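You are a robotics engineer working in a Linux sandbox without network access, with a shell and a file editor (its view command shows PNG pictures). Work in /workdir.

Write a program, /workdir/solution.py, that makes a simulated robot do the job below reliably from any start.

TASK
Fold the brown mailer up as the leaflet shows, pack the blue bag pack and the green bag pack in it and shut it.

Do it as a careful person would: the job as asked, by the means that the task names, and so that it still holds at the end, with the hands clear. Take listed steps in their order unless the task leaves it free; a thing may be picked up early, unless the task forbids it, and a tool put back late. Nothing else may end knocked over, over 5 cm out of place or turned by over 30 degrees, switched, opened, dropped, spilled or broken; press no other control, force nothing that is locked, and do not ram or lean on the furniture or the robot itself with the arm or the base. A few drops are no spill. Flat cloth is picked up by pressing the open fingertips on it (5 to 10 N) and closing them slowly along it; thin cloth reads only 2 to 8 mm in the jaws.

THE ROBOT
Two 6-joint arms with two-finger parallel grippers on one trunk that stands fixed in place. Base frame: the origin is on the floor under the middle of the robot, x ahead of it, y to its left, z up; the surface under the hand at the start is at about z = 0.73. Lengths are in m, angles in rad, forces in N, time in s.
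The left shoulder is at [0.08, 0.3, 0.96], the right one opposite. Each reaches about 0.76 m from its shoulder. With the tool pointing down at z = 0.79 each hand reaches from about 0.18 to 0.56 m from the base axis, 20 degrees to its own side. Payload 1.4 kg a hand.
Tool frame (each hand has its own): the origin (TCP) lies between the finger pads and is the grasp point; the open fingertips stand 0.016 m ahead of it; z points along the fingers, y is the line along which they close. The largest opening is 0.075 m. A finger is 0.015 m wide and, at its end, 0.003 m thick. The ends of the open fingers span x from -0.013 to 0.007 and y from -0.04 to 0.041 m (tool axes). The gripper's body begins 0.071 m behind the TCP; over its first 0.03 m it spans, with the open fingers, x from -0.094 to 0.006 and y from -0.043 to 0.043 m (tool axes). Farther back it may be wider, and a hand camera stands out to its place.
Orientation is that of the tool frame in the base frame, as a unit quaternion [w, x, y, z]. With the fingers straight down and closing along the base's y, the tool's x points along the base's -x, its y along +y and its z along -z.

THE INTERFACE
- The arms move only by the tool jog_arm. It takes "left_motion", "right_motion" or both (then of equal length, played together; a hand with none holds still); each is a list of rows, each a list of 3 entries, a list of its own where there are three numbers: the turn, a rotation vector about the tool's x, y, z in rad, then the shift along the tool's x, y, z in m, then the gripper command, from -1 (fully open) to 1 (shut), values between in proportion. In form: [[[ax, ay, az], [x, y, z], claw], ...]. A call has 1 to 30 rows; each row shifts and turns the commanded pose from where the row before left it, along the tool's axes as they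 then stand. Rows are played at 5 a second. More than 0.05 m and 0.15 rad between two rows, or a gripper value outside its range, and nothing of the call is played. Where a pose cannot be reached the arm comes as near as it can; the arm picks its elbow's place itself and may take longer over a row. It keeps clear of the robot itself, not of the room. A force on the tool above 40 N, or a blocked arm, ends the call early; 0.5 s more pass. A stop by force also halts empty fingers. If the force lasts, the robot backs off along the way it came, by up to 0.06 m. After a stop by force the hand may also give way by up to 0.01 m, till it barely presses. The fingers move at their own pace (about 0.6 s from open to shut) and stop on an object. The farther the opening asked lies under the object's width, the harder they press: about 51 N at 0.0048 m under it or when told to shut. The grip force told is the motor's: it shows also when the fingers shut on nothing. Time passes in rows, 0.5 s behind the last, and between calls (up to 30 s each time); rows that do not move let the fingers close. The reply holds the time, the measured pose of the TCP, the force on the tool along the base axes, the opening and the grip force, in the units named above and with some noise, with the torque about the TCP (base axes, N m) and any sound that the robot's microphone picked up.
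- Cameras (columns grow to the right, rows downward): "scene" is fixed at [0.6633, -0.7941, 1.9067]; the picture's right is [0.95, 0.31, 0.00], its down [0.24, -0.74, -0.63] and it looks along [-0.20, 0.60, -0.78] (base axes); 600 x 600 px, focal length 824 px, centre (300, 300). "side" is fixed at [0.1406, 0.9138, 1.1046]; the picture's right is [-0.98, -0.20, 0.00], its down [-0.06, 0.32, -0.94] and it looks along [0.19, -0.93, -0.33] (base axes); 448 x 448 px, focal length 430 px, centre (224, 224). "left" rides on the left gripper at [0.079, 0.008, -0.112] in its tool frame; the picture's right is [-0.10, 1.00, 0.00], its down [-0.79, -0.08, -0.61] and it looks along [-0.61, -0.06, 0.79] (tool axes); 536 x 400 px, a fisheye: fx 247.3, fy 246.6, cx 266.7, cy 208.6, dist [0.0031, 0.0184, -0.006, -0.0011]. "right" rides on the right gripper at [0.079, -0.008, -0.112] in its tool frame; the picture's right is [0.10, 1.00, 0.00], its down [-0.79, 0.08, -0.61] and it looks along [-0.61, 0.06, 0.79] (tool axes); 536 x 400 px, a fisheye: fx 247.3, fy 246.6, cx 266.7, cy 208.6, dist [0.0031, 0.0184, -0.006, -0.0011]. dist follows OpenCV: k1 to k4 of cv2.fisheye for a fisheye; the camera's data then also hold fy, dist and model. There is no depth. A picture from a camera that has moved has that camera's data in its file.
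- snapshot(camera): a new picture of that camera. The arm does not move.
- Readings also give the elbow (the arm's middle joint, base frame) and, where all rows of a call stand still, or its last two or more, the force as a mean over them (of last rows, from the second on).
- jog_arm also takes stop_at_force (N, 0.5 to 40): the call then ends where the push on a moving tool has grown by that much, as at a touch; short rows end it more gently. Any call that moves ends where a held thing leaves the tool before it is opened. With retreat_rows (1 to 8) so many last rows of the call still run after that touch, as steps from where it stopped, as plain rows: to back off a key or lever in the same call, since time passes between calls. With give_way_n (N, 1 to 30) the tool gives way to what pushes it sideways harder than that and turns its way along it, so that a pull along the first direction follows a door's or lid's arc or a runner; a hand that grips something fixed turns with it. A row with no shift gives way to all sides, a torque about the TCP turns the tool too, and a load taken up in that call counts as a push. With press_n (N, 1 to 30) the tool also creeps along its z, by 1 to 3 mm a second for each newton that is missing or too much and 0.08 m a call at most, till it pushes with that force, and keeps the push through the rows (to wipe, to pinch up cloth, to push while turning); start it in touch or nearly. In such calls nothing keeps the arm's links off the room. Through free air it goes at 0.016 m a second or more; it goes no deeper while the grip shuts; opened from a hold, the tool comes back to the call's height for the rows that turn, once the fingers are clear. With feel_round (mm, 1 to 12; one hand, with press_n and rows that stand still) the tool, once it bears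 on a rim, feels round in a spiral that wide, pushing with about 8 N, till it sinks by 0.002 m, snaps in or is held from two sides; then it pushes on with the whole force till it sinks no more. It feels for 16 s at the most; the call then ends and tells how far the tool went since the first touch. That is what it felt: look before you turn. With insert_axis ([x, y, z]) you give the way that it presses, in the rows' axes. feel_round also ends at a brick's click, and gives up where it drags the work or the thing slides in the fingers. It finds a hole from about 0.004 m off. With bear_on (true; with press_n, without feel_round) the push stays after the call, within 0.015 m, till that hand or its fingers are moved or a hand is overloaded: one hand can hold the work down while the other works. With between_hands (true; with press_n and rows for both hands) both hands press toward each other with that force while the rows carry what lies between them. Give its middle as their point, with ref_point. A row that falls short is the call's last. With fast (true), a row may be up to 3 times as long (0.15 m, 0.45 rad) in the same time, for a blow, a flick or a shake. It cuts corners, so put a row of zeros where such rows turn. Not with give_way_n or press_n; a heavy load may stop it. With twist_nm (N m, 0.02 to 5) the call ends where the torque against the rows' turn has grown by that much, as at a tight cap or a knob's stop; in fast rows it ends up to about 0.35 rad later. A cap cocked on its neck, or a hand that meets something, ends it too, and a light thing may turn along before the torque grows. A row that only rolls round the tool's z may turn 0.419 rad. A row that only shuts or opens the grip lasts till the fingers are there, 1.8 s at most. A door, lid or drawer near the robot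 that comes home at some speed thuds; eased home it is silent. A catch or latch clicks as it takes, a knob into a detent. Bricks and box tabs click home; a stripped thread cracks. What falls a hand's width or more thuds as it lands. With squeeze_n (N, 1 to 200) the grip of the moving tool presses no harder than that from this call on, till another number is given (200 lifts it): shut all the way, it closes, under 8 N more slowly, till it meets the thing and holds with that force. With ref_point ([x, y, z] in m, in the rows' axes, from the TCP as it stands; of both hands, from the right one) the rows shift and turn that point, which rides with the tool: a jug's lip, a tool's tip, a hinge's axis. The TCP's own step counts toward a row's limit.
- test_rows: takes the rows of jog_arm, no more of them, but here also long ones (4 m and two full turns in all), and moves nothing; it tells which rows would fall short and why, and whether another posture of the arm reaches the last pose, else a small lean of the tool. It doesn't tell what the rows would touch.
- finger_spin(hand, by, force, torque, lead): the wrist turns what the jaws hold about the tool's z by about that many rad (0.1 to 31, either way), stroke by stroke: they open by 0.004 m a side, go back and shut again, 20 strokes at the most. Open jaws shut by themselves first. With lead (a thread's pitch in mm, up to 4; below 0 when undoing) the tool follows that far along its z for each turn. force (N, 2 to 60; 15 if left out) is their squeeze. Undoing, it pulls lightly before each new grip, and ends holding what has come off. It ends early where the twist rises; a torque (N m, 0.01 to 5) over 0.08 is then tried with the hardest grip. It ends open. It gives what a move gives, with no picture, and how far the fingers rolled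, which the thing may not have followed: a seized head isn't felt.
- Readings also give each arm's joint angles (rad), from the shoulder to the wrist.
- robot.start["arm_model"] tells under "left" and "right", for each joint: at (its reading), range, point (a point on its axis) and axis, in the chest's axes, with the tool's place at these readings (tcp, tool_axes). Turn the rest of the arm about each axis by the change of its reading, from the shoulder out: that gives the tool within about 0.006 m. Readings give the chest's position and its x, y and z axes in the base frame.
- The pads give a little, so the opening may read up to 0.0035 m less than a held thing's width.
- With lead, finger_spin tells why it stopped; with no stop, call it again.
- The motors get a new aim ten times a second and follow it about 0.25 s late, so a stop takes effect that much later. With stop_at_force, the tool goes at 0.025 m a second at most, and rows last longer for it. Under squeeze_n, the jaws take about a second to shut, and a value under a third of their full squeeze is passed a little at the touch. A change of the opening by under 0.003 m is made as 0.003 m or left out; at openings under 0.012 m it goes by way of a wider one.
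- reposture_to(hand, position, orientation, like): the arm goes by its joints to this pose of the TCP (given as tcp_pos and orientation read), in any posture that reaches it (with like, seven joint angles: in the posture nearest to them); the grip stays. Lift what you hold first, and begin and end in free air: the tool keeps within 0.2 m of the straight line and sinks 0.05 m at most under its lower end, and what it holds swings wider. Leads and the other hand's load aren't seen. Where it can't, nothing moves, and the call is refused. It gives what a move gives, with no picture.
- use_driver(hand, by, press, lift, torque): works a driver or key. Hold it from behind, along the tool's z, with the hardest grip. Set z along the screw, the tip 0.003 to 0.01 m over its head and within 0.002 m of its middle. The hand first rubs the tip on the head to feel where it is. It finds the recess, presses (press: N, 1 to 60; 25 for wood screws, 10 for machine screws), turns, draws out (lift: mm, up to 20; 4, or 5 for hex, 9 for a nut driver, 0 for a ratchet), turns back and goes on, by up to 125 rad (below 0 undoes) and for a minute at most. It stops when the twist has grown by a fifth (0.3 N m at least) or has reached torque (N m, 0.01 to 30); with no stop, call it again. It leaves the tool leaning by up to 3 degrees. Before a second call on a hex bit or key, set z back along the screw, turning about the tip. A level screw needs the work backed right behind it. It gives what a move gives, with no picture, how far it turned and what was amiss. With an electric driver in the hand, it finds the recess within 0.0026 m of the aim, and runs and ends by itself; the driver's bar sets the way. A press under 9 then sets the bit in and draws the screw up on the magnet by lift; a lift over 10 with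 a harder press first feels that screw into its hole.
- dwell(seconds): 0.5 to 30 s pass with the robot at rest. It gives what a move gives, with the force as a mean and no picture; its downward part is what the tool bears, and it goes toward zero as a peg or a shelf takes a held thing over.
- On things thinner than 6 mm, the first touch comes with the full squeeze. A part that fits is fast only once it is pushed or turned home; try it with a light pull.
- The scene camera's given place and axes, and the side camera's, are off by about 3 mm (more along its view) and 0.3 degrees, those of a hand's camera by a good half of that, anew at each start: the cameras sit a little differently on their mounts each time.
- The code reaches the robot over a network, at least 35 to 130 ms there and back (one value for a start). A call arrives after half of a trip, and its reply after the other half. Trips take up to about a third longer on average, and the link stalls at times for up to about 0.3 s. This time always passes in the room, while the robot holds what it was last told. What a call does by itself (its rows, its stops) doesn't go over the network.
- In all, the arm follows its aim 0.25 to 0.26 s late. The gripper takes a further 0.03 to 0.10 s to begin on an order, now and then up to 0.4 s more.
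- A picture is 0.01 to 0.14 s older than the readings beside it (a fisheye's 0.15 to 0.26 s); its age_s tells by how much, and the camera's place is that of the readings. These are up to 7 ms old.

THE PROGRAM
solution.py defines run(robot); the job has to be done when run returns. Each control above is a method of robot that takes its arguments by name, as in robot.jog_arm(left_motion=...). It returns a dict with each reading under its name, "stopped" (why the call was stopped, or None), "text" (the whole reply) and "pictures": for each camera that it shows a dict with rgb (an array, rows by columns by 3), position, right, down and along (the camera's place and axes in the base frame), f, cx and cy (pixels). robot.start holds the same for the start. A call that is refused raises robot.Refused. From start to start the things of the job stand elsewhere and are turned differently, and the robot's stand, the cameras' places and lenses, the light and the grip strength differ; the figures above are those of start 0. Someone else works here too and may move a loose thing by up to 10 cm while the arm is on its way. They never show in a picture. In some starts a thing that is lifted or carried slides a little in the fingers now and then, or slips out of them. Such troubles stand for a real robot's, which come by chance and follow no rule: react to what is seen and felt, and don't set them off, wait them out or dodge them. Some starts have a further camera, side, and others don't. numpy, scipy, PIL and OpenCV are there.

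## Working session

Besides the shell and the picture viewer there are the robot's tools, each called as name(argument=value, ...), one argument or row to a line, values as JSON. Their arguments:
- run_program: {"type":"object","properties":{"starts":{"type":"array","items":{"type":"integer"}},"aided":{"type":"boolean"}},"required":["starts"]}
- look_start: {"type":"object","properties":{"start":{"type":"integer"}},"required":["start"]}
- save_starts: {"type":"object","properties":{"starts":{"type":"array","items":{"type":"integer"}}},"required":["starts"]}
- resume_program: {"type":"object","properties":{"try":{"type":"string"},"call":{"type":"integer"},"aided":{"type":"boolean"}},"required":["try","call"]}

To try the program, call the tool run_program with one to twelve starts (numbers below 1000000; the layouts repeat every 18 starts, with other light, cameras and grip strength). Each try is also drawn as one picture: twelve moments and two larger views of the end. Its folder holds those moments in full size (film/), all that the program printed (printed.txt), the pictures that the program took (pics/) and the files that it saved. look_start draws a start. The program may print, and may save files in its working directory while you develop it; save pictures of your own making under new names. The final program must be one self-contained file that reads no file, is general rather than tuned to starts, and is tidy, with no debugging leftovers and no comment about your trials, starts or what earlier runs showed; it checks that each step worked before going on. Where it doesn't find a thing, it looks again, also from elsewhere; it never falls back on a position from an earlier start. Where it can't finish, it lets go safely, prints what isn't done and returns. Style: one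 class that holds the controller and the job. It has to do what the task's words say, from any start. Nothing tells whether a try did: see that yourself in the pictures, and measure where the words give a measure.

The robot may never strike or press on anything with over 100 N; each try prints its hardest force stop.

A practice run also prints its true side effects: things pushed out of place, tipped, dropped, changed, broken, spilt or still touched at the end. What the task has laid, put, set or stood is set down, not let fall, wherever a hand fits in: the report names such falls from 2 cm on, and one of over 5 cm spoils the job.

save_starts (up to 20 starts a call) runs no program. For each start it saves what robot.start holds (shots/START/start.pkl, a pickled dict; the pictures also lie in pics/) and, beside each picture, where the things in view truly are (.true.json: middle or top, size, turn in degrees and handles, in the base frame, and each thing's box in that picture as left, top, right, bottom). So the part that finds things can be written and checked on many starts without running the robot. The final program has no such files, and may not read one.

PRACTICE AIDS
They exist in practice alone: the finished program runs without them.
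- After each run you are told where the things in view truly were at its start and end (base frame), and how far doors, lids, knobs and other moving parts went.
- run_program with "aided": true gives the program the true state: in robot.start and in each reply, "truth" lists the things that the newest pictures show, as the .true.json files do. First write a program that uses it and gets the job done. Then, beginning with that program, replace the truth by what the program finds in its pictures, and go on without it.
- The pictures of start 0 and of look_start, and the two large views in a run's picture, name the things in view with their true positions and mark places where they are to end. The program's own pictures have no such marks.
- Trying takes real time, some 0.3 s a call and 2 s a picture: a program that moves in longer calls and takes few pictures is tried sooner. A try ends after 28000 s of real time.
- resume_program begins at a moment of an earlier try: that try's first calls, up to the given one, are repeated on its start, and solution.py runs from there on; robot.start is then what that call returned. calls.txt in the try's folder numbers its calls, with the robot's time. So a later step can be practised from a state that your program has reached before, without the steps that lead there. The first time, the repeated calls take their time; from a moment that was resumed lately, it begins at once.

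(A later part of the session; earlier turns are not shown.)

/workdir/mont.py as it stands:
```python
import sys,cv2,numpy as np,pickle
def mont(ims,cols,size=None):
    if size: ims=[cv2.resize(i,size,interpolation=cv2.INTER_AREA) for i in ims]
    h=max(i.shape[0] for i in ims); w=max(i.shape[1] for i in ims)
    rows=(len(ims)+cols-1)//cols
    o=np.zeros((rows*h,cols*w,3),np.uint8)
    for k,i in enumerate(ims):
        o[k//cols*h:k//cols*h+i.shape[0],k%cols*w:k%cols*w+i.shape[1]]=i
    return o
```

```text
truly, parts that move: brown mailer right back ear turns from 90 (shut) to 0 (open) degrees: 0 at the start, -14.7 to 149.7 on the way, 89.5 at the end; brown mailer right wall top turns from 90 (shut) to 0 (open) degrees: 0 at the start, -0.1 to 95.6 on the way, 80.7 at the end; brown mailer right inner wall turns from 90 (shut) to 0 (open) degrees: 0 at the start, 0 to 109.1 on the way, 98.5 at the end; brown mailer right outer wall turns from 90 (shut) to 0 (open) degrees: -0 at the start, -0.6 to 90.4 on the way, 89.6 at the end; brown mailer right lid wing turns from 90 (shut) to 0 (open) degrees: 0 at the start, -0.1 to 172 on the way, 101 at the end; brown mailer back wall turns from 90 (shut) to 0 (open) degrees: -0 at the start, -0 to 148.6 on the way, 91 at the end; brown mailer right front ear turns from 90 (shut) to 0 (open) degrees: -0 at the start, -18.6 to 157.9 on the way, 89.5 at the end; brown mailer lid turns from 90 (shut) to 0 (open) degrees: -0 at the start, -4.1 to 91.5 on the way, 91.5 at the end
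Setback: the rolled side is not in the jaws.
The mailer is folded, packed and shut.

start 127: the program ran to its end; ended at 1201 s after 438 calls; force stops 1, the hardest at 40 N; side effects: none; picture: runs/127_start127/film.png
truly, at the start (base frame, m): brown mailer middle [0.295, -0.028, 0.731], turned -123.0 degrees; blue bag pack middle [0.411, 0.255, 0.738], turned 143.0 degrees; brown mailer inside top [0.299, -0.03, 0.733], turned -123.0 degrees; green bag pack middle [0.487, -0.384, 0.738], turned 65.0 degrees; brown mailer right back ear middle [0.302, -0.168, 0.731], turned to 0.0 degrees (shut 90.0, open 0.0); brown mailer right outer wall middle [0.228, -0.131, 0.731], turned to -0.0 degrees (shut 90.0, open 0.0); brown mailer right wall top middle [0.21, -0.158, 0.731], turned to 0.0 degrees (shut 90.0, open 0.0); brown mailer right inner wall middle [0.192, -0.185, 0.731], turned to 0.0 degrees (shut 90.0, open 0.0); brown mailer right lid wing middle [0.378, -0.205, 0.731], turned to 0.0 degrees (shut 90.0, open 0.0); brown mailer back wall middle [0.365, -0.073, 0.731], turned to -0.0 degrees (shut 90.0, open 0.0); brown mailer right front ear middle [0.164, -0.078, 0.731], turned to -0.0 degrees (shut 90.0, open 0.0); brown mailer lid middle [0.434, -0.118, 0.731], turned to -0.0 degrees (shut 90.0, open 0.0); brown mailer front wall middle [0.226, 0.018, 0.731], turned to 0.0 degrees (shut 90.0, open 0.0); brown mailer tuck flap middle [0.499, -0.161, 0.731], turned to -0.0 degrees (shut 90.0, open 0.0); brown mailer left back ear middle [0.426, 0.023, 0.731], turned to 0.0 degrees (shut 90.0, open 0.0); brown mailer left lid wing middle [0.491, -0.032, 0.731], turned to 0.0 degrees (shut 90.0, open 0.0)
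truly, at the end (base frame, m): brown mailer middle [0.454, -0.066, 0.731], turned 18.0 degrees; blue bag pack middle [0.449, -0.064, 0.741], turned -160.0 degrees; brown mailer inside top [0.453, -0.063, 0.733], turned 18.0 degrees; green bag pack middle [0.458, -0.063, 0.758], turned -158.0 degrees; brown mailer left front ear middle [0.378, -0.124, 0.76], turned to 89.5 degrees (shut 90.0, open 0.0); brown mailer left wall top middle [0.368, -0.095, 0.791], turned to 81.1 degrees (shut 90.0, open 0.0); brown mailer left outer wall middle [0.365, -0.096, 0.761], turned to 89.6 degrees (shut 90.0, open 0.0); brown mailer left inner wall middle [0.372, -0.094, 0.763], turned to 98.2 degrees (shut 90.0, open 0.0); brown mailer left lid wing middle [0.38, -0.09, 0.767], turned to 101.2 degrees (shut 90.0, open 0.0); brown mailer front wall middle [0.471, -0.118, 0.761], turned to 89.4 degrees (shut 90.0, open 0.0); brown mailer tuck flap middle [0.47, -0.115, 0.76], turned to 88.1 degrees (shut 90.0, open 0.0); brown mailer left back ear middle [0.359, -0.067, 0.759], turned to 89.5 degrees (shut 90.0, open 0.0); brown mailer lid middle [0.454, -0.066, 0.788], turned to 91.5 degrees (shut 90.0, open 0.0); brown mailer back wall middle [0.437, -0.016, 0.761], turned to 91.1 degrees (shut 90.0, open 0.0); brown mailer right front ear middle [0.549, -0.067, 0.76], turned to 89.5 degrees (shut 90.0, open 0.0); brown mailer right lid wing middle [0.527, -0.041, 0.767], turned to 101.0 degrees (shut 90.0, open 0.0)
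truly, parts that move: brown mailer right back ear turns from 90 (shut) to 0 (open) degrees: 0 at the start, -26 to 152.2 on the way, 89.5 at the end; brown mailer right outer wall turns from 90 (shut) to 0 (open) degrees: -0 at the start, -0 to 90.5 on the way, 89.6 at the end; brown mailer right wall top turns from 90 (shut) to 0 (open) degrees: 0 at the start, 0 to 98.3 on the way, 81.3 at the end; brown mailer right inner wall turns from 90 (shut) to 0 (open) degrees: 0 at the start, 0 to 108.3 on the way, 97.9 at the end; brown mailer right lid wing turns from 90 (shut) to 0 (open) degrees: 0 at the start, -8.4 to 172 on the way, 101 at the end; brown mailer back wall turns from 90 (shut) to 0 (open) degrees: -0 at the start, -0.2 to 148.4 on the way, 91.1 at the end; brown mailer right front ear turns from 90 (shut) to 0 (open) degrees: -0 at the start, -19.8 to 154.6 on the way, 89.5 at the end; brown mailer lid turns from 90 (shut) to 0 (open) degrees: -0 at the start, -4.6 to 91.5 on the way, 91.5 at the end
Setback: stopped in row 13 (right hand): the force on the tool passed its limit at 40 N (the readings are from after the stop).
The mailer is folded, packed and shut.

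start 128: the program ran to its end; ended at 1153 s after 416 calls; force stops 0; side effects: none; picture: runs/127_start128/film.png
truly, at the start (base frame, m): brown mailer middle [0.435, -0.049, 0.731], turned -158.0 degrees; blue bag pack middle [0.552, 0.258, 0.738], turned -71.0 degrees; brown mailer inside top [0.437, -0.052, 0.733], turned -158.0 degrees; green bag pack middle [0.317, -0.287, 0.738], turned -96.0 degrees; brown mailer right back ear middle [0.361, -0.167, 0.731], turned to 0.0 degrees (shut 90.0, open 0.0); brown mailer right outer wall middle [0.321, -0.095, 0.731], turned to -0.0 degrees (shut 90.0, open 0.0); brown mailer right wall top middle [0.291, -0.107, 0.731], turned to 0.0 degrees (shut 90.0, open 0.0); brown mailer right lid wing middle [0.402, -0.241, 0.731], turned to 0.0 degrees (shut 90.0, open 0.0); brown mailer right inner wall middle [0.261, -0.119, 0.731], turned to 0.0 degrees (shut 90.0, open 0.0); brown mailer back wall middle [0.467, -0.126, 0.731], turned to -0.0 degrees (shut 90.0, open 0.0); brown mailer lid middle [0.498, -0.202, 0.731], turned to -0.0 degrees (shut 90.0, open 0.0); brown mailer right front ear middle [0.299, -0.015, 0.731], turned to -0.0 degrees (shut 90.0, open 0.0); brown mailer front wall middle [0.404, 0.029, 0.731], turned to 0.0 degrees (shut 90.0, open 0.0); brown mailer tuck flap middle [0.527, -0.274, 0.731], turned to -0.0 degrees (shut 90.0, open 0.0); brown mailer left back ear middle [0.571, -0.082, 0.731], turned to 0.0 degrees (shut 90.0, open 0.0); brown mailer left lid wing middle [0.594, -0.163, 0.731], turned to 0.0 degrees (shut 90.0, open 0.0)
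truly, at the end (base frame, m): brown mailer middle [0.469, -0.069, 0.731], turned 13.0 degrees; blue bag pack middle [0.467, -0.069, 0.741], turned 14.0 degrees; brown mailer inside top [0.468, -0.065, 0.733], turned 13.0 degrees; green bag pack middle [0.467, -0.073, 0.758], turned 13.0 degrees; brown mailer left front ear middle [0.387, -0.119, 0.76], turned to 89.5 degrees (shut 90.0, open 0.0); brown mailer left wall top middle [0.381, -0.089, 0.791], turned to 81.1 degrees (shut 90.0, open 0.0); brown mailer left outer wall middle [0.377, -0.09, 0.761], turned to 89.6 degrees (shut 90.0, open 0.0); brown mailer left inner wall middle [0.384, -0.088, 0.763], turned to 98.1 degrees (shut 90.0, open 0.0); brown mailer left lid wing middle [0.392, -0.085, 0.767], turned to 100.9 degrees (shut 90.0, open 0.0); brown mailer front wall middle [0.481, -0.122, 0.761], turned to 89.4 degrees (shut 90.0, open 0.0); brown mailer tuck flap middle [0.48, -0.119, 0.76], turned to 88.1 degrees (shut 90.0, open 0.0); brown mailer left back ear middle [0.374, -0.06, 0.759], turned to 89.5 degrees (shut 90.0, open 0.0); brown mailer lid middle [0.469, -0.069, 0.788], turned to 91.5 degrees (shut 90.0, open 0.0); brown mailer back wall middle [0.457, -0.017, 0.761], turned to 91.0 degrees (shut 90.0, open 0.0); brown mailer right front ear middle [0.563, -0.079, 0.76], turned to 89.5 degrees (shut 90.0, open 0.0); brown mailer right wall top middle [0.557, -0.049, 0.791], turned to 80.9 degrees (shut 90.0, open 0.0)
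truly, parts that move: brown mailer right back ear turns from 90 (shut) to 0 (open) degrees: 0 at the start, -24.8 to 153.5 on the way, 89.5 at the end; brown mailer right outer wall turns from 90 (shut) to 0 (open) degrees: -0 at the start, -0 to 90.5 on the way, 89.6 at the end; brown mailer right wall top turns from 90 (shut) to 0 (open) degrees: 0 at the start, 0 to 96.1 on the way, 80.9 at the end; brown mailer right lid wing turns from 90 (shut) to 0 (open) degrees: 0 at the start, -10.7 to 172 on the way, 101 at the end; brown mailer right inner wall turns from 90 (shut) to 0 (open) degrees: 0 at the start, 0 to 106.5 on the way, 98.3 at the end; brown mailer back wall turns from 90 (shut) to 0 (open) degrees: -0 at the start, -0 to 148.3 on the way, 91 at the end; brown mailer lid turns from 90 (shut) to 0 (open) degrees: -0 at the start, -5.7 to 91.5 on the way, 91.5 at the end; brown mailer right front ear turns from 90 (shut) to 0 (open) degrees: -0 at the start, -21.1 to 160.9 on the way, 89.5 at the end
The mailer is folded, packed and shut.

start 129: the program ran to its end; ended at 1128 s after 397 calls; force stops 0; side effects: none; picture: runs/127_start129/film.png
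truly, at the start (base frame, m): brown mailer middle [0.485, -0.023, 0.731], turned -90.0 degrees; blue bag pack middle [0.484, 0.349, 0.738], turned 135.0 degrees; brown mailer inside top [0.489, -0.023, 0.733], turned -90.0 degrees; green bag pack middle [0.613, -0.371, 0.738], turned -159.0 degrees; brown mailer right front ear middle [0.403, -0.137, 0.731], turned to -0.0 degrees (shut 90.0, open 0.0); brown mailer right wall top middle [0.485, -0.179, 0.731], turned to 0.0 degrees (shut 90.0, open 0.0); brown mailer right inner wall middle [0.485, -0.211, 0.731], turned to 0.0 degrees (shut 90.0, open 0.0); brown mailer right outer wall middle [0.485, -0.146, 0.731], turned to -0.0 degrees (shut 90.0, open 0.0); brown mailer front wall middle [0.402, -0.023, 0.731], turned to 0.0 degrees (shut 90.0, open 0.0); brown mailer right back ear middle [0.567, -0.137, 0.731], turned to 0.0 degrees (shut 90.0, open 0.0); brown mailer left front ear middle [0.404, 0.091, 0.731], turned to -0.0 degrees (shut 90.0, open 0.0); brown mailer back wall middle [0.569, -0.023, 0.731], turned to -0.0 degrees (shut 90.0, open 0.0); brown mailer left outer wall middle [0.486, 0.1, 0.731], turned to -0.0 degrees (shut 90.0, open 0.0); brown mailer left wall top middle [0.486, 0.133, 0.731], turned to 0.0 degrees (shut 90.0, open 0.0); brown mailer right lid wing middle [0.651, -0.127, 0.731], turned to 0.0 degrees (shut 90.0, open 0.0); brown mailer left inner wall middle [0.486, 0.165, 0.731], turned to 0.0 degrees (shut 90.0, open 0.0)
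truly, at the end (base frame, m): brown mailer middle [0.457, -0.087, 0.731], turned 15.0 degrees; blue bag pack middle [0.457, -0.091, 0.741], turned -166.0 degrees; brown mailer inside top [0.456, -0.083, 0.733], turned 15.0 degrees; green bag pack middle [0.459, -0.085, 0.758], turned 14.0 degrees; brown mailer left front ear middle [0.378, -0.139, 0.76], turned to 89.5 degrees (shut 90.0, open 0.0); brown mailer left wall top middle [0.37, -0.11, 0.791], turned to 81.5 degrees (shut 90.0, open 0.0); brown mailer left outer wall middle [0.367, -0.111, 0.761], turned to 89.6 degrees (shut 90.0, open 0.0); brown mailer left inner wall middle [0.374, -0.109, 0.763], turned to 97.7 degrees (shut 90.0, open 0.0); brown mailer left lid wing middle [0.382, -0.106, 0.767], turned to 100.9 degrees (shut 90.0, open 0.0); brown mailer front wall middle [0.471, -0.139, 0.761], turned to 89.4 degrees (shut 90.0, open 0.0); brown mailer tuck flap middle [0.47, -0.136, 0.76], turned to 88.1 degrees (shut 90.0, open 0.0); brown mailer left back ear middle [0.363, -0.081, 0.759], turned to 89.5 degrees (shut 90.0, open 0.0); brown mailer lid middle [0.457, -0.086, 0.788], turned to 91.5 degrees (shut 90.0, open 0.0); brown mailer back wall middle [0.444, -0.035, 0.761], turned to 91.0 degrees (shut 90.0, open 0.0); brown mailer right front ear middle [0.552, -0.093, 0.76], turned to 89.5 degrees (shut 90.0, open 0.0); brown mailer right wall top middle [0.545, -0.064, 0.791], turned to 81.2 degrees (shut 90.0, open 0.0)
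truly, parts that move: brown mailer right front ear turns from 90 (shut) to 0 (open) degrees: -0 at the start, -20.1 to 153.6 on the way, 89.5 at the end; brown mailer right wall top turns from 90 (shut) to 0 (open) degrees: 0 at the start, -0.1 to 95.7 on the way, 81.2 at the end; brown mailer right inner wall turns from 90 (shut) to 0 (open) degrees: 0 at the start, 0 to 108.5 on the way, 98 at the end; brown mailer right outer wall turns from 90 (shut) to 0 (open) degrees: -0 at the start, -0 to 90.5 on the way, 89.6 at the end; brown mailer front wall turns from 90 (shut) to 0 (open) degrees: 0 at the start, 0 to 145.2 on the way, 89.4 at the end; brown mailer right back ear turns from 90 (shut) to 0 (open) degrees: 0 at the start, -25.6 to 151.9 on the way, 89.5 at the end; brown mailer left front ear turns from 90 (shut) to 0 (open) degrees: -0 at the start, -20.1 to 152.4 on the way, 89.5 at the end; brown mailer back wall turns from 90 (shut) to 0 (open) degrees: -0 at the start, -0 to 148.4 on the way, 91 at the end
The mailer is folded, packed and shut.

start 130: the program ran to its end; ended at 1151 s after 400 calls; force stops 0; side effects: none; picture: runs/127_start130/film.png
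truly, at the start (base frame, m): brown mailer middle [0.333, -0.014, 0.731], turned -70.0 degrees; blue bag pack middle [0.328, 0.343, 0.738], turned 163.0 degrees; brown mailer inside top [0.337, -0.013, 0.733], turned -70.0 degrees; green bag pack middle [0.518, -0.204, 0.738], turned 70.0 degrees; brown mailer left wall top middle [0.279, 0.132, 0.731], turned to 0.0 degrees (shut 90.0, open 0.0); brown mailer left inner wall middle [0.268, 0.162, 0.731], turned to 0.0 degrees (shut 90.0, open 0.0); brown mailer left outer wall middle [0.29, 0.101, 0.731], turned to -0.0 degrees (shut 90.0, open 0.0); brown mailer left back ear middle [0.37, 0.121, 0.731], turned to 0.0 degrees (shut 90.0, open 0.0); brown mailer left front ear middle [0.216, 0.064, 0.731], turned to -0.0 degrees (shut 90.0, open 0.0); brown mailer left lid wing middle [0.453, 0.141, 0.731], turned to 0.0 degrees (shut 90.0, open 0.0); brown mailer back wall middle [0.411, 0.015, 0.731], turned to -0.0 degrees (shut 90.0, open 0.0); brown mailer front wall middle [0.255, -0.043, 0.731], turned to 0.0 degrees (shut 90.0, open 0.0); brown mailer lid middle [0.488, 0.044, 0.731], turned to -0.0 degrees (shut 90.0, open 0.0); brown mailer right inner wall middle [0.398, -0.19, 0.731], turned to 0.0 degrees (shut 90.0, open 0.0); brown mailer tuck flap middle [0.561, 0.071, 0.731], turned to -0.0 degrees (shut 90.0, open 0.0); brown mailer right back ear middle [0.449, -0.092, 0.731], turned to 0.0 degrees (shut 90.0, open 0.0)
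truly, at the end (base frame, m): brown mailer middle [0.444, -0.086, 0.731], turned 17.0 degrees; blue bag pack middle [0.446, -0.087, 0.741], turned -163.0 degrees; brown mailer inside top [0.443, -0.083, 0.733], turned 17.0 degrees; green bag pack middle [0.449, -0.085, 0.758], turned -163.0 degrees; brown mailer left front ear middle [0.366, -0.142, 0.76], turned to 89.5 degrees (shut 90.0, open 0.0); brown mailer left wall top middle [0.357, -0.113, 0.791], turned to 80.8 degrees (shut 90.0, open 0.0); brown mailer left outer wall middle [0.354, -0.114, 0.761], turned to 89.6 degrees (shut 90.0, open 0.0); brown mailer left inner wall middle [0.361, -0.112, 0.763], turned to 98.4 degrees (shut 90.0, open 0.0); brown mailer left lid wing middle [0.369, -0.108, 0.767], turned to 101.1 degrees (shut 90.0, open 0.0); brown mailer front wall middle [0.46, -0.138, 0.761], turned to 89.4 degrees (shut 90.0, open 0.0); brown mailer tuck flap middle [0.459, -0.136, 0.76], turned to 88.1 degrees (shut 90.0, open 0.0); brown mailer left back ear middle [0.349, -0.084, 0.759], turned to 89.5 degrees (shut 90.0, open 0.0); brown mailer lid middle [0.444, -0.086, 0.788], turned to 91.5 degrees (shut 90.0, open 0.0); brown mailer back wall middle [0.428, -0.035, 0.761], turned to 91.1 degrees (shut 90.0, open 0.0); brown mailer right front ear middle [0.539, -0.089, 0.76], turned to 89.5 degrees (shut 90.0, open 0.0); brown mailer right wall top middle [0.53, -0.06, 0.791], turned to 80.7 degrees (shut 90.0, open 0.0)
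truly, parts that move: brown mailer left wall top turns from 90 (shut) to 0 (open) degrees: 0 at the start, 0 to 98.2 on the way, 80.8 at the end; brown mailer left inner wall turns from 90 (shut) to 0 (open) degrees: 0 at the start, 0 to 107 on the way, 98.4 at the end; brown mailer left outer wall turns from 90 (shut) to 0 (open) degrees: -0 at the start, -0 to 90.5 on the way, 89.6 at the end; brown mailer left back ear turns from 90 (shut) to 0 (open) degrees: 0 at the start, -26.8 to 156.7 on the way, 89.5 at the end; brown mailer left front ear turns from 90 (shut) to 0 (open) degrees: -0 at the start, -20.8 to 156.1 on the way, 89.5 at the end; brown mailer left lid wing turns from 90 (shut) to 0 (open) degrees: 0 at the start, -8.7 to 172 on the way, 101.1 at the end; brown mailer back wall turns from 90 (shut) to 0 (open) degrees: -0 at the start, -0.1 to 148.7 on the way, 91.1 at the end; brown mailer front wall turns from 90 (shut) to 0 (open) degrees: 0 at the start, 0 to 145.5 on the way, 89.4 at the end
The mailer is folded, packed and shut.

start 131: the program ran to its end; ended at 1147 s after 398 calls; force stops 0; side effects: none; picture: runs/127_start131/film.png
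truly, at the start (base frame, m): brown mailer middle [0.353, 0.128, 0.731], turned 142.0 degrees; blue bag pack middle [0.431, 0.421, 0.738], turned 2.0 degrees; brown mailer inside top [0.35, 0.125, 0.733], turned 142.0 degrees; green bag pack middle [0.402, -0.294, 0.738], turned 122.0 degrees; brown mailer right front ear middle [0.315, 0.263, 0.731], turned to -0.0 degrees (shut 90.0, open 0.0); brown mailer right inner wall middle [0.205, 0.245, 0.731], turned to -0.0 degrees (shut 90.0, open 0.0); brown mailer right wall top middle [0.231, 0.225, 0.731], turned to -0.0 degrees (shut 90.0, open 0.0); brown mailer left lid wing middle [0.331, -0.066, 0.731], turned to 0.0 degrees (shut 90.0, open 0.0); brown mailer right outer wall middle [0.256, 0.204, 0.731], turned to -0.0 degrees (shut 90.0, open 0.0)
truly, at the end (base frame, m): brown mailer middle [0.448, -0.089, 0.731], turned 15.0 degrees; blue bag pack middle [0.447, -0.087, 0.741], turned 16.0 degrees; brown mailer inside top [0.447, -0.085, 0.733], turned 15.0 degrees; green bag pack middle [0.449, -0.085, 0.758], turned 15.0 degrees; brown mailer left front ear middle [0.369, -0.141, 0.76], turned to 89.5 degrees (shut 90.0, open 0.0); brown mailer left wall top middle [0.361, -0.112, 0.791], turned to 81.4 degrees (shut 90.0, open 0.0); brown mailer left outer wall middle [0.358, -0.113, 0.761], turned to 89.6 degrees (shut 90.0, open 0.0); brown mailer left inner wall middle [0.365, -0.111, 0.763], turned to 97.8 degrees (shut 90.0, open 0.0); brown mailer left lid wing middle [0.373, -0.108, 0.767], turned to 101.1 degrees (shut 90.0, open 0.0); brown mailer front wall middle [0.462, -0.141, 0.761], turned to 89.4 degrees (shut 90.0, open 0.0); brown mailer tuck flap middle [0.461, -0.138, 0.76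], turned to 88.1 degrees (shut 90.0, open 0.0); brown mailer left back ear middle [0.353, -0.083, 0.759], turned to 89.5 degrees (shut 90.0, open 0.0); brown mailer lid middle [0.448, -0.088, 0.788], turned to 91.5 degrees (shut 90.0, open 0.0); brown mailer back wall middle [0.434, -0.037, 0.761], turned to 91.0 degrees (shut 90.0, open 0.0); brown mailer right front ear middle [0.543, -0.095, 0.76], turned to 89.5 degrees (shut 90.0, open 0.0); brown mailer right wall top middle [0.535, -0.066, 0.791], turned to 81.5 degrees (shut 90.0, open 0.0)
truly, parts that move: brown mailer right front ear turns from 90 (shut) to 0 (open) degrees: -0 at the start, -20.8 to 154.8 on the way, 89.5 at the end; brown mailer right inner wall turns from 90 (shut) to 0 (open) degrees: -0 at the start, -0 to 111.7 on the way, 97.7 at the end; brown mailer right wall top turns from 90 (shut) to 0 (open) degrees: -0 at the start, -0 to 98.3 on the way, 81.5 at the end; brown mailer left lid wing turns from 90 (shut) to 0 (open) degrees: 0 at the start, 0 to 172 on the way, 101.1 at the end; brown mailer right outer wall turns from 90 (shut) to 0 (open) degrees: -0 at the start, -0 to 90.5 on the way, 89.6 at the end; brown mailer front wall turns from 90 (shut) to 0 (open) degrees: 0 at the start, 0 to 145.5 on the way, 89.4 at the end; brown mailer right back ear turns from 90 (shut) to 0 (open) degrees: 0 at the start, -25.4 to 149.6 on the way, 89.5 at the end; brown mailer left front ear turns from 90 (shut) to 0 (open) degrees: -0 at the start, -20.8 to 153.9 on the way, 89.5 at the end
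The mailer is folded, packed and shut.

start 132: the program ran to its end; ended at 1167 s after 412 calls; force stops 0; side effects: none; picture: runs/127_start132/film.png
truly, at the start (base frame, m): brown mailer middle [0.421, -0.064, 0.731], turned -150.0 degrees; blue bag pack middle [0.547, 0.271, 0.738], turned -121.0 degrees; brown mailer inside top [0.423, -0.068, 0.733], turned -150.0 degrees; green bag pack middle [0.423, -0.384, 0.738], turned -179.0 degrees; brown mailer right back ear middle [0.364, -0.192, 0.731], turned to 0.0 degrees (shut 90.0, open 0.0); brown mailer right outer wall middle [0.315, -0.126, 0.731], turned to -0.0 degrees (shut 90.0, open 0.0); brown mailer right wall top middle [0.286, -0.142, 0.731], turned to 0.0 degrees (shut 90.0, open 0.0); brown mailer front wall middle [0.379, 0.008, 0.731], turned to 0.0 degrees (shut 90.0, open 0.0); brown mailer right inner wall middle [0.258, -0.159, 0.731], turned to 0.0 degrees (shut 90.0, open 0.0); brown mailer right lid wing middle [0.415, -0.26, 0.731], turned to 0.0 degrees (shut 90.0, open 0.0); brown mailer back wall middle [0.463, -0.137, 0.731], turned to -0.0 degrees (shut 90.0, open 0.0); brown mailer right front ear middle [0.282, -0.05, 0.731], turned to -0.0 degrees (shut 90.0, open 0.0); brown mailer left front ear middle [0.478, 0.064, 0.731], turned to -0.0 degrees (shut 90.0, open 0.0); brown mailer lid middle [0.504, -0.207, 0.731], turned to -0.0 degrees (shut 90.0, open 0.0); brown mailer left outer wall middle [0.528, -0.002, 0.731], turned to -0.0 degrees (shut 90.0, open 0.0); brown mailer tuck flap middle [0.544, -0.275, 0.731], turned to -0.0 degrees (shut 90.0, open 0.0)
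truly, at the end (base frame, m): brown mailer middle [0.441, -0.083, 0.731], turned 16.0 degrees; blue bag pack middle [0.44, -0.086, 0.741], turned -165.0 degrees; brown mailer inside top [0.439, -0.079, 0.733], turned 16.0 degrees; green bag pack middle [0.444, -0.08, 0.758], turned 16.0 degrees; brown mailer left front ear middle [0.362, -0.137, 0.76], turned to 89.5 degrees (shut 90.0, open 0.0); brown mailer left wall top middle [0.354, -0.108, 0.791], turned to 81.1 degrees (shut 90.0, open 0.0); brown mailer left outer wall middle [0.351, -0.109, 0.761], turned to 89.6 degrees (shut 90.0, open 0.0); brown mailer left inner wall middle [0.358, -0.107, 0.763], turned to 98.1 degrees (shut 90.0, open 0.0); brown mailer left lid wing middle [0.365, -0.103, 0.767], turned to 101.0 degrees (shut 90.0, open 0.0); brown mailer front wall middle [0.456, -0.135, 0.761], turned to 89.4 degrees (shut 90.0, open 0.0); brown mailer tuck flap middle [0.455, -0.132, 0.76], turned to 88.1 degrees (shut 90.0, open 0.0); brown mailer left back ear middle [0.346, -0.079, 0.759], turned to 89.5 degrees (shut 90.0, open 0.0); brown mailer lid middle [0.44, -0.082, 0.788], turned to 91.5 degrees (shut 90.0, open 0.0); brown mailer back wall middle [0.426, -0.031, 0.761], turned to 91.1 degrees (shut 90.0, open 0.0); brown mailer right front ear middle [0.536, -0.087, 0.76], turned to 89.5 degrees (shut 90.0, open 0.0); brown mailer right wall top middle [0.527, -0.058, 0.791], turned to 81.1 degrees (shut 90.0, open 0.0)
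truly, parts that move: brown mailer right back ear turns from 90 (shut) to 0 (open) degrees: 0 at the start, -27.5 to 151.9 on the way, 89.5 at the end; brown mailer right outer wall turns from 90 (shut) to 0 (open) degrees: -0 at the start, -0 to 90.5 on the way, 89.6 at the end; brown mailer right wall top turns from 90 (shut) to 0 (open) degrees: 0 at the start, 0 to 96 on the way, 81.1 at the end; brown mailer front wall turns from 90 (shut) to 0 (open) degrees: 0 at the start, -0.1 to 145.8 on the way, 89.4 at the end; brown mailer right inner wall turns from 90 (shut) to 0 (open) degrees: 0 at the start, 0 to 110.1 on the way, 98.1 at the end; brown mailer right lid wing turns from 90 (shut) to 0 (open) degrees: 0 at the start, -8.4 to 172 on the way, 101 at the end; brown mailer back wall turns from 90 (shut) to 0 (open) degrees: -0 at the start, -0 to 148.8 on the way, 91.1 at the end; brown mailer right front ear turns from 90 (shut) to 0 (open) degrees: -0 at the start, -21.6 to 154.7 on the way, 89.5 at the end
The mailer is folded, packed and shut.

start 133: the program ran to its end; ended at 1387 s after 538 calls; force stops 0; side effects: none; picture: runs/127_start133/film.png
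truly, at the start (base frame, m): brown mailer middle [0.428, -0.045, 0.731], turned -76.0 degrees; blue bag pack middle [0.487, 0.255, 0.738], turned 167.0 degrees; brown mailer inside top [0.431, -0.044, 0.733], turned -76.0 degrees; green bag pack middle [0.616, -0.266, 0.738], turned 96.0 degrees; brown mailer left front ear middle [0.321, 0.046, 0.731], turned to -0.0 degrees (shut 90.0, open 0.0); brown mailer left wall top middle [0.39, 0.107, 0.731], turned to 0.0 degrees (shut 90.0, open 0.0); brown mailer left inner wall middle [0.383, 0.138, 0.731], turned to 0.0 degrees (shut 90.0, open 0.0); brown mailer left outer wall middle [0.398, 0.075, 0.731], turned to -0.0 degrees (shut 90.0, open 0.0); brown mailer front wall middle [0.347, -0.065, 0.731], turned to 0.0 degrees (shut 90.0, open 0.0); brown mailer left back ear middle [0.48, 0.085, 0.731], turned to 0.0 degrees (shut 90.0, open 0.0); brown mailer back wall middle [0.509, -0.025, 0.731], turned to -0.0 degrees (shut 90.0, open 0.0); brown mailer right front ear middle [0.375, -0.175, 0.731], turned to -0.0 degrees (shut 90.0, open 0.0); brown mailer left lid wing middle [0.564, 0.095, 0.731], turned to 0.0 degrees (shut 90.0, open 0.0); brown mailer right outer wall middle [0.457, -0.164, 0.731], turned to -0.0 degrees (shut 90.0, open 0.0); brown mailer lid middle [0.588, -0.005, 0.731], turned to -0.0 degrees (shut 90.0, open 0.0); brown mailer right wall top middle [0.465, -0.196, 0.731], turned to 0.0 degrees (shut 90.0, open 0.0)
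truly, at the end (base frame, m): brown mailer middle [0.447, -0.08, 0.731], turned 17.0 degrees; blue bag pack middle [0.445, -0.086, 0.741], turned -164.0 degrees; brown mailer inside top [0.446, -0.076, 0.733], turned 17.0 degrees; green bag pack middle [0.45, -0.081, 0.758], turned -163.0 degrees; brown mailer left front ear middle [0.369, -0.135, 0.76], turned to 89.5 degrees (shut 90.0, open 0.0); brown mailer left wall top middle [0.361, -0.106, 0.791], turned to 81.4 degrees (shut 90.0, open 0.0); brown mailer left outer wall middle [0.357, -0.107, 0.761], turned to 89.6 degrees (shut 90.0, open 0.0); brown mailer left inner wall middle [0.364, -0.105, 0.763], turned to 97.8 degrees (shut 90.0, open 0.0); brown mailer left lid wing middle [0.372, -0.101, 0.767], turned to 100.8 degrees (shut 90.0, open 0.0); brown mailer front wall middle [0.462, -0.132, 0.761], turned to 89.4 degrees (shut 90.0, open 0.0); brown mailer tuck flap middle [0.462, -0.129, 0.76], turned to 88.1 degrees (shut 90.0, open 0.0); brown mailer left back ear middle [0.352, -0.077, 0.759], turned to 89.5 degrees (shut 90.0, open 0.0); brown mailer lid middle [0.447, -0.079, 0.788], turned to 91.5 degrees (shut 90.0, open 0.0); brown mailer back wall middle [0.432, -0.029, 0.761], turned to 91.0 degrees (shut 90.0, open 0.0); brown mailer right front ear middle [0.542, -0.084, 0.76], turned to 89.5 degrees (shut 90.0, open 0.0); brown mailer right wall top middle [0.533, -0.054, 0.791], turned to 80.4 degrees (shut 90.0, open 0.0)
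truly, parts that move: brown mailer left front ear turns from 90 (shut) to 0 (open) degrees: -0 at the start, -19.9 to 153.7 on the way, 89.5 at the end; brown mailer left wall top turns from 90 (shut) to 0 (open) degrees: 0 at the start, 0 to 98.5 on the way, 81.4 at the end; brown mailer left inner wall turns from 90 (shut) to 0 (open) degrees: 0 at the start, 0 to 107.3 on the way, 97.8 at the end; brown mailer left outer wall turns from 90 (shut) to 0 (open) degrees: -0 at the start, -0 to 90.4 on the way, 89.6 at the end; brown mailer front wall turns from 90 (shut) to 0 (open) degrees: 0 at the start, 0 to 145.1 on the way, 89.4 at the end; brown mailer left back ear turns from 90 (shut) to 0 (open) degrees: 0 at the start, -24.4 to 148.5 on the way, 89.5 at the end; brown mailer back wall turns from 90 (shut) to 0 (open) degrees: -0 at the start, -1.1 to 147.7 on the way, 91 at the end; brown mailer right front ear turns from 90 (shut) to 0 (open) degrees: -0 at the start, -19.9 to 155 on the way, 89.5 at the end
Setback: the front wall is not in the jaws.
Setback: stopped in row 15 (right hand): the held thing left the tool.
Setback: stopped in row 8 (left hand): the held thing left the tool.
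The mailer is folded, packed and shut.

start 134: the program ran to its end; ended at 1110 s after 392 calls; force stops 0; side effects: none; picture: runs/127_start134/film.png
truly, at the start (base frame, m): brown mailer middle [0.447, 0.058, 0.731], turned -141.0 degrees; blue bag pack middle [0.526, 0.361, 0.738], turned -81.0 degrees; brown mailer inside top [0.45, 0.055, 0.733], turned -141.0 degrees; green bag pack middle [0.437, -0.307, 0.738], turned 57.0 degrees; brown mailer right inner wall middle [0.3, -0.06, 0.731], turned to 0.0 degrees (shut 90.0, open 0.0); brown mailer right wall top middle [0.325, -0.039, 0.731], turned to 0.0 degrees (shut 90.0, open 0.0); brown mailer right outer wall middle [0.351, -0.019, 0.731], turned to -0.0 degrees (shut 90.0, open 0.0); brown mailer right back ear middle [0.41, -0.077, 0.731], turned to 0.0 degrees (shut 90.0, open 0.0); brown mailer right front ear middle [0.307, 0.051, 0.731], turned to -0.0 degrees (shut 90.0, open 0.0); brown mailer right lid wing middle [0.47, -0.136, 0.731], turned to 0.0 degrees (shut 90.0, open 0.0); brown mailer back wall middle [0.499, -0.007, 0.731], turned to -0.0 degrees (shut 90.0, open 0.0); brown mailer lid middle [0.55, -0.071, 0.731], turned to -0.0 degrees (shut 90.0, open 0.0); brown mailer front wall middle [0.395, 0.123, 0.731], turned to 0.0 degrees (shut 90.0, open 0.0); brown mailer tuck flap middle [0.599, -0.132, 0.731], turned to -0.0 degrees (shut 90.0, open 0.0); brown mailer left back ear middle [0.587, 0.065, 0.731], turned to 0.0 degrees (shut 90.0, open 0.0); brown mailer left outer wall middle [0.543, 0.135, 0.731], turned to -0.0 degrees (shut 90.0, open 0.0)
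truly, at the end (base frame, m): brown mailer middle [0.454, -0.079, 0.731], turned 10.0 degrees; blue bag pack middle [0.453, -0.082, 0.741], turned -170.0 degrees; brown mailer inside top [0.453, -0.075, 0.733], turned 10.0 degrees; green bag pack middle [0.455, -0.076, 0.758], turned -169.0 degrees; brown mailer left front ear middle [0.37, -0.125, 0.76], turned to 89.5 degrees (shut 90.0, open 0.0); brown mailer left wall top middle [0.365, -0.095, 0.791], turned to 81.4 degrees (shut 90.0, open 0.0); brown mailer left outer wall middle [0.362, -0.096, 0.761], turned to 89.6 degrees (shut 90.0, open 0.0); brown mailer front wall middle [0.463, -0.133, 0.761], turned to 89.4 degrees (shut 90.0, open 0.0); brown mailer left inner wall middle [0.369, -0.095, 0.763], turned to 97.8 degrees (shut 90.0, open 0.0); brown mailer left lid wing middle [0.377, -0.092, 0.767], turned to 100.9 degrees (shut 90.0, open 0.0); brown mailer tuck flap middle [0.463, -0.13, 0.76], turned to 88.1 degrees (shut 90.0, open 0.0); brown mailer left back ear middle [0.36, -0.066, 0.759], turned to 89.5 degrees (shut 90.0, open 0.0); brown mailer lid middle [0.453, -0.079, 0.788], turned to 91.5 degrees (shut 90.0, open 0.0); brown mailer right front ear middle [0.548, -0.093, 0.76], turned to 89.5 degrees (shut 90.0, open 0.0); brown mailer back wall middle [0.444, -0.027, 0.761], turned to 91.0 degrees (shut 90.0, open 0.0); brown mailer right wall top middle [0.542, -0.063, 0.791], turned to 81.6 degrees (shut 90.0, open 0.0)
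truly, parts that move: brown mailer right inner wall turns from 90 (shut) to 0 (open) degrees: 0 at the start, 0 to 107.1 on the way, 97.6 at the end; brown mailer right wall top turns from 90 (shut) to 0 (open) degrees: 0 at the start, 0 to 96.5 on the way, 81.6 at the end; brown mailer right outer wall turns from 90 (shut) to 0 (open) degrees: -0 at the start, -0 to 90.5 on the way, 89.6 at the end; brown mailer right back ear turns from 90 (shut) to 0 (open) degrees: 0 at the start, -25.3 to 154.1 on the way, 89.5 at the end; brown mailer right front ear turns from 90 (shut) to 0 (open) degrees: -0 at the start, -21.4 to 154.5 on the way, 89.5 at the end; brown mailer right lid wing turns from 90 (shut) to 0 (open) degrees: 0 at the start, -11.8 to 172 on the way, 100.9 at the end; brown mailer back wall turns from 90 (shut) to 0 (open) degrees: -0 at the start, -0 to 148.5 on the way, 91 at the end; brown mailer lid turns from 90 (shut) to 0 (open) degrees: -0 at the start, -5.7 to 91.5 on the way, 91.5 at the end
The mailer is folded, packed and shut.

start 135: the program ran to its end; ended at 1159 s after 405 calls; force stops 0; side effects: none; picture: runs/127_start135/film.png
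truly, at the start (base frame, m): brown mailer middle [0.533, -0.047, 0.731], turned 47.0 degrees; blue bag pack middle [0.489, 0.256, 0.738], turned -22.0 degrees; brown mailer inside top [0.53, -0.045, 0.733], turned 47.0 degrees; green bag pack middle [0.354, -0.359, 0.738], turned 30.0 degrees; brown mailer left inner wall middle [0.406, -0.186, 0.731], turned to 0.0 degrees (shut 90.0, open 0.0); brown mailer left wall top middle [0.427, -0.162, 0.731], turned to 0.0 degrees (shut 90.0, open 0.0); brown mailer left back ear middle [0.396, -0.076, 0.731], turned to 0.0 degrees (shut 90.0, open 0.0); brown mailer left outer wall middle [0.45, -0.138, 0.731], turned to -0.0 degrees (shut 90.0, open 0.0); brown mailer left lid wing middle [0.341, -0.011, 0.731], turned to 0.0 degrees (shut 90.0, open 0.0); brown mailer left front ear middle [0.516, -0.187, 0.731], turned to -0.0 degrees (shut 90.0, open 0.0); brown mailer back wall middle [0.471, 0.009, 0.731], turned to -0.0 degrees (shut 90.0, open 0.0); brown mailer lid middle [0.411, 0.065, 0.731], turned to -0.0 degrees (shut 90.0, open 0.0); brown mailer front wall middle [0.594, -0.104, 0.731], turned to 0.0 degrees (shut 90.0, open 0.0); brown mailer tuck flap middle [0.354, 0.117, 0.731], turned to -0.0 degrees (shut 90.0, open 0.0); brown mailer right back ear middle [0.549, 0.092, 0.731], turned to 0.0 degrees (shut 90.0, open 0.0); brown mailer right lid wing middle [0.481, 0.141, 0.731], turned to 0.0 degrees (shut 90.0, open 0.0)
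truly, at the end (base frame, m): brown mailer middle [0.443, -0.083, 0.731], turned 13.0 degrees; blue bag pack middle [0.443, -0.084, 0.741], turned 12.0 degrees; brown mailer inside top [0.442, -0.079, 0.733], turned 13.0 degrees; green bag pack middle [0.443, -0.079, 0.758], turned -166.0 degrees; brown mailer left front ear middle [0.362, -0.133, 0.76], turned to 89.5 degrees (shut 90.0, open 0.0); brown mailer left wall top middle [0.355, -0.104, 0.791], turned to 80.8 degrees (shut 90.0, open 0.0); brown mailer left outer wall middle [0.352, -0.104, 0.761], turned to 89.6 degrees (shut 90.0, open 0.0); brown mailer left inner wall middle [0.359, -0.103, 0.763], turned to 98.4 degrees (shut 90.0, open 0.0); brown mailer left lid wing middle [0.367, -0.1, 0.767], turned to 101.0 degrees (shut 90.0, open 0.0); brown mailer front wall middle [0.455, -0.136, 0.761], turned to 89.4 degrees (shut 90.0, open 0.0); brown mailer tuck flap middle [0.455, -0.133, 0.76], turned to 88.1 degrees (shut 90.0, open 0.0); brown mailer left back ear middle [0.348, -0.075, 0.759], turned to 89.5 degrees (shut 90.0, open 0.0); brown mailer lid middle [0.443, -0.082, 0.788], turned to 91.5 degrees (shut 90.0, open 0.0); brown mailer right front ear middle [0.538, -0.092, 0.76], turned to 89.5 degrees (shut 90.0, open 0.0); brown mailer back wall middle [0.43, -0.031, 0.761], turned to 91.1 degrees (shut 90.0, open 0.0); brown mailer right wall top middle [0.531, -0.062, 0.791], turned to 81.6 degrees (shut 90.0, open 0.0)
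truly, parts that move: brown mailer left inner wall turns from 90 (shut) to 0 (open) degrees: 0 at the start, 0 to 106 on the way, 98.4 at the end; brown mailer left wall top turns from 90 (shut) to 0 (open) degrees: 0 at the start, 0 to 96 on the way, 80.8 at the end; brown mailer left back ear turns from 90 (shut) to 0 (open) degrees: 0 at the start, -27.3 to 154.3 on the way, 89.5 at the end; brown mailer left outer wall turns from 90 (shut) to 0 (open) degrees: -0 at the start, -0 to 90.5 on the way, 89.6 at the end; brown mailer left lid wing turns from 90 (shut) to 0 (open) degrees: 0 at the start, -8.2 to 172 on the way, 101 at the end; brown mailer left front ear turns from 90 (shut) to 0 (open) degrees: -0 at the start, -19.5 to 152.6 on the way, 89.5 at the end; brown mailer back wall turns from 90 (shut) to 0 (open) degrees: -0 at the start, -0 to 148.9 on the way, 91.1 at the end; brown mailer lid turns from 90 (shut) to 0 (open) degrees: -0 at the start, -5.3 to 91.5 on the way, 91.5 at the end
The mailer is folded, packed and shut.
```

```bash
cd /workdir && python - <<'E'
import cv2
from mont import mont
ims=[]
for s in range(124,136):
    i=cv2.imread(f'runs/127_start{s}/film.png')[600:]
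    i=i.copy(); cv2.putText(i,str(s),(5,60),0,1.5,(0,255,255),3); ims.append(i)
cv2.imwrite('m127_end.png',mont(ims,2,(960,300)))
E
cmp solution.py old/final_v4.py && cmp solution.py runs/127_start135/solution.py && echo same
grep -n -E "open\(|pickle|imwrite|truth|np\.load|import " solution.py; grep -c "^class " solution.py; grep -n "print(" solution.py; grep -h Setback runs/12[67]_start*/printed.txt | sed 's/row [0-9]*/row/' | sort | uniq -c; grep -c Setback runs/12[67]_start*/printed.txt | grep -v ':0'
```

```text
same
7:import re
8:from contextlib import suppress
9:from types import SimpleNamespace
11:import cv2
12:import numpy as np
2
1514:                print(f'Setback: {trouble}.')
1533:                print(f'Setback: {trouble}.')
1591:                print(f'Stopped, because {trouble}. Not done: ' + '; '.join(text for text, _ in stages[index:]) + '.')
1593:        print('The mailer is folded, packed and shut.')
      1 Setback: stopped in row (left hand): the force on the tool passed its limit at 40 N (the readings are from after the stop).
      2 Setback: stopped in row (left hand): the held thing left the tool.
      2 Setback: stopped in row (right hand): the force on the tool passed its limit at 40 N (the readings are from after the stop).
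      2 Setback: stopped in row (right hand): the held thing left the tool.
      1 Setback: the front wall is not in the jaws.
      1 Setback: the rolled side is not in the jaws.
runs/126_start113/printed.txt:3
runs/127_start125/printed.txt:1
runs/127_start126/printed.txt:1
runs/127_start127/printed.txt:1
runs/127_start133/printed.txt:3
```

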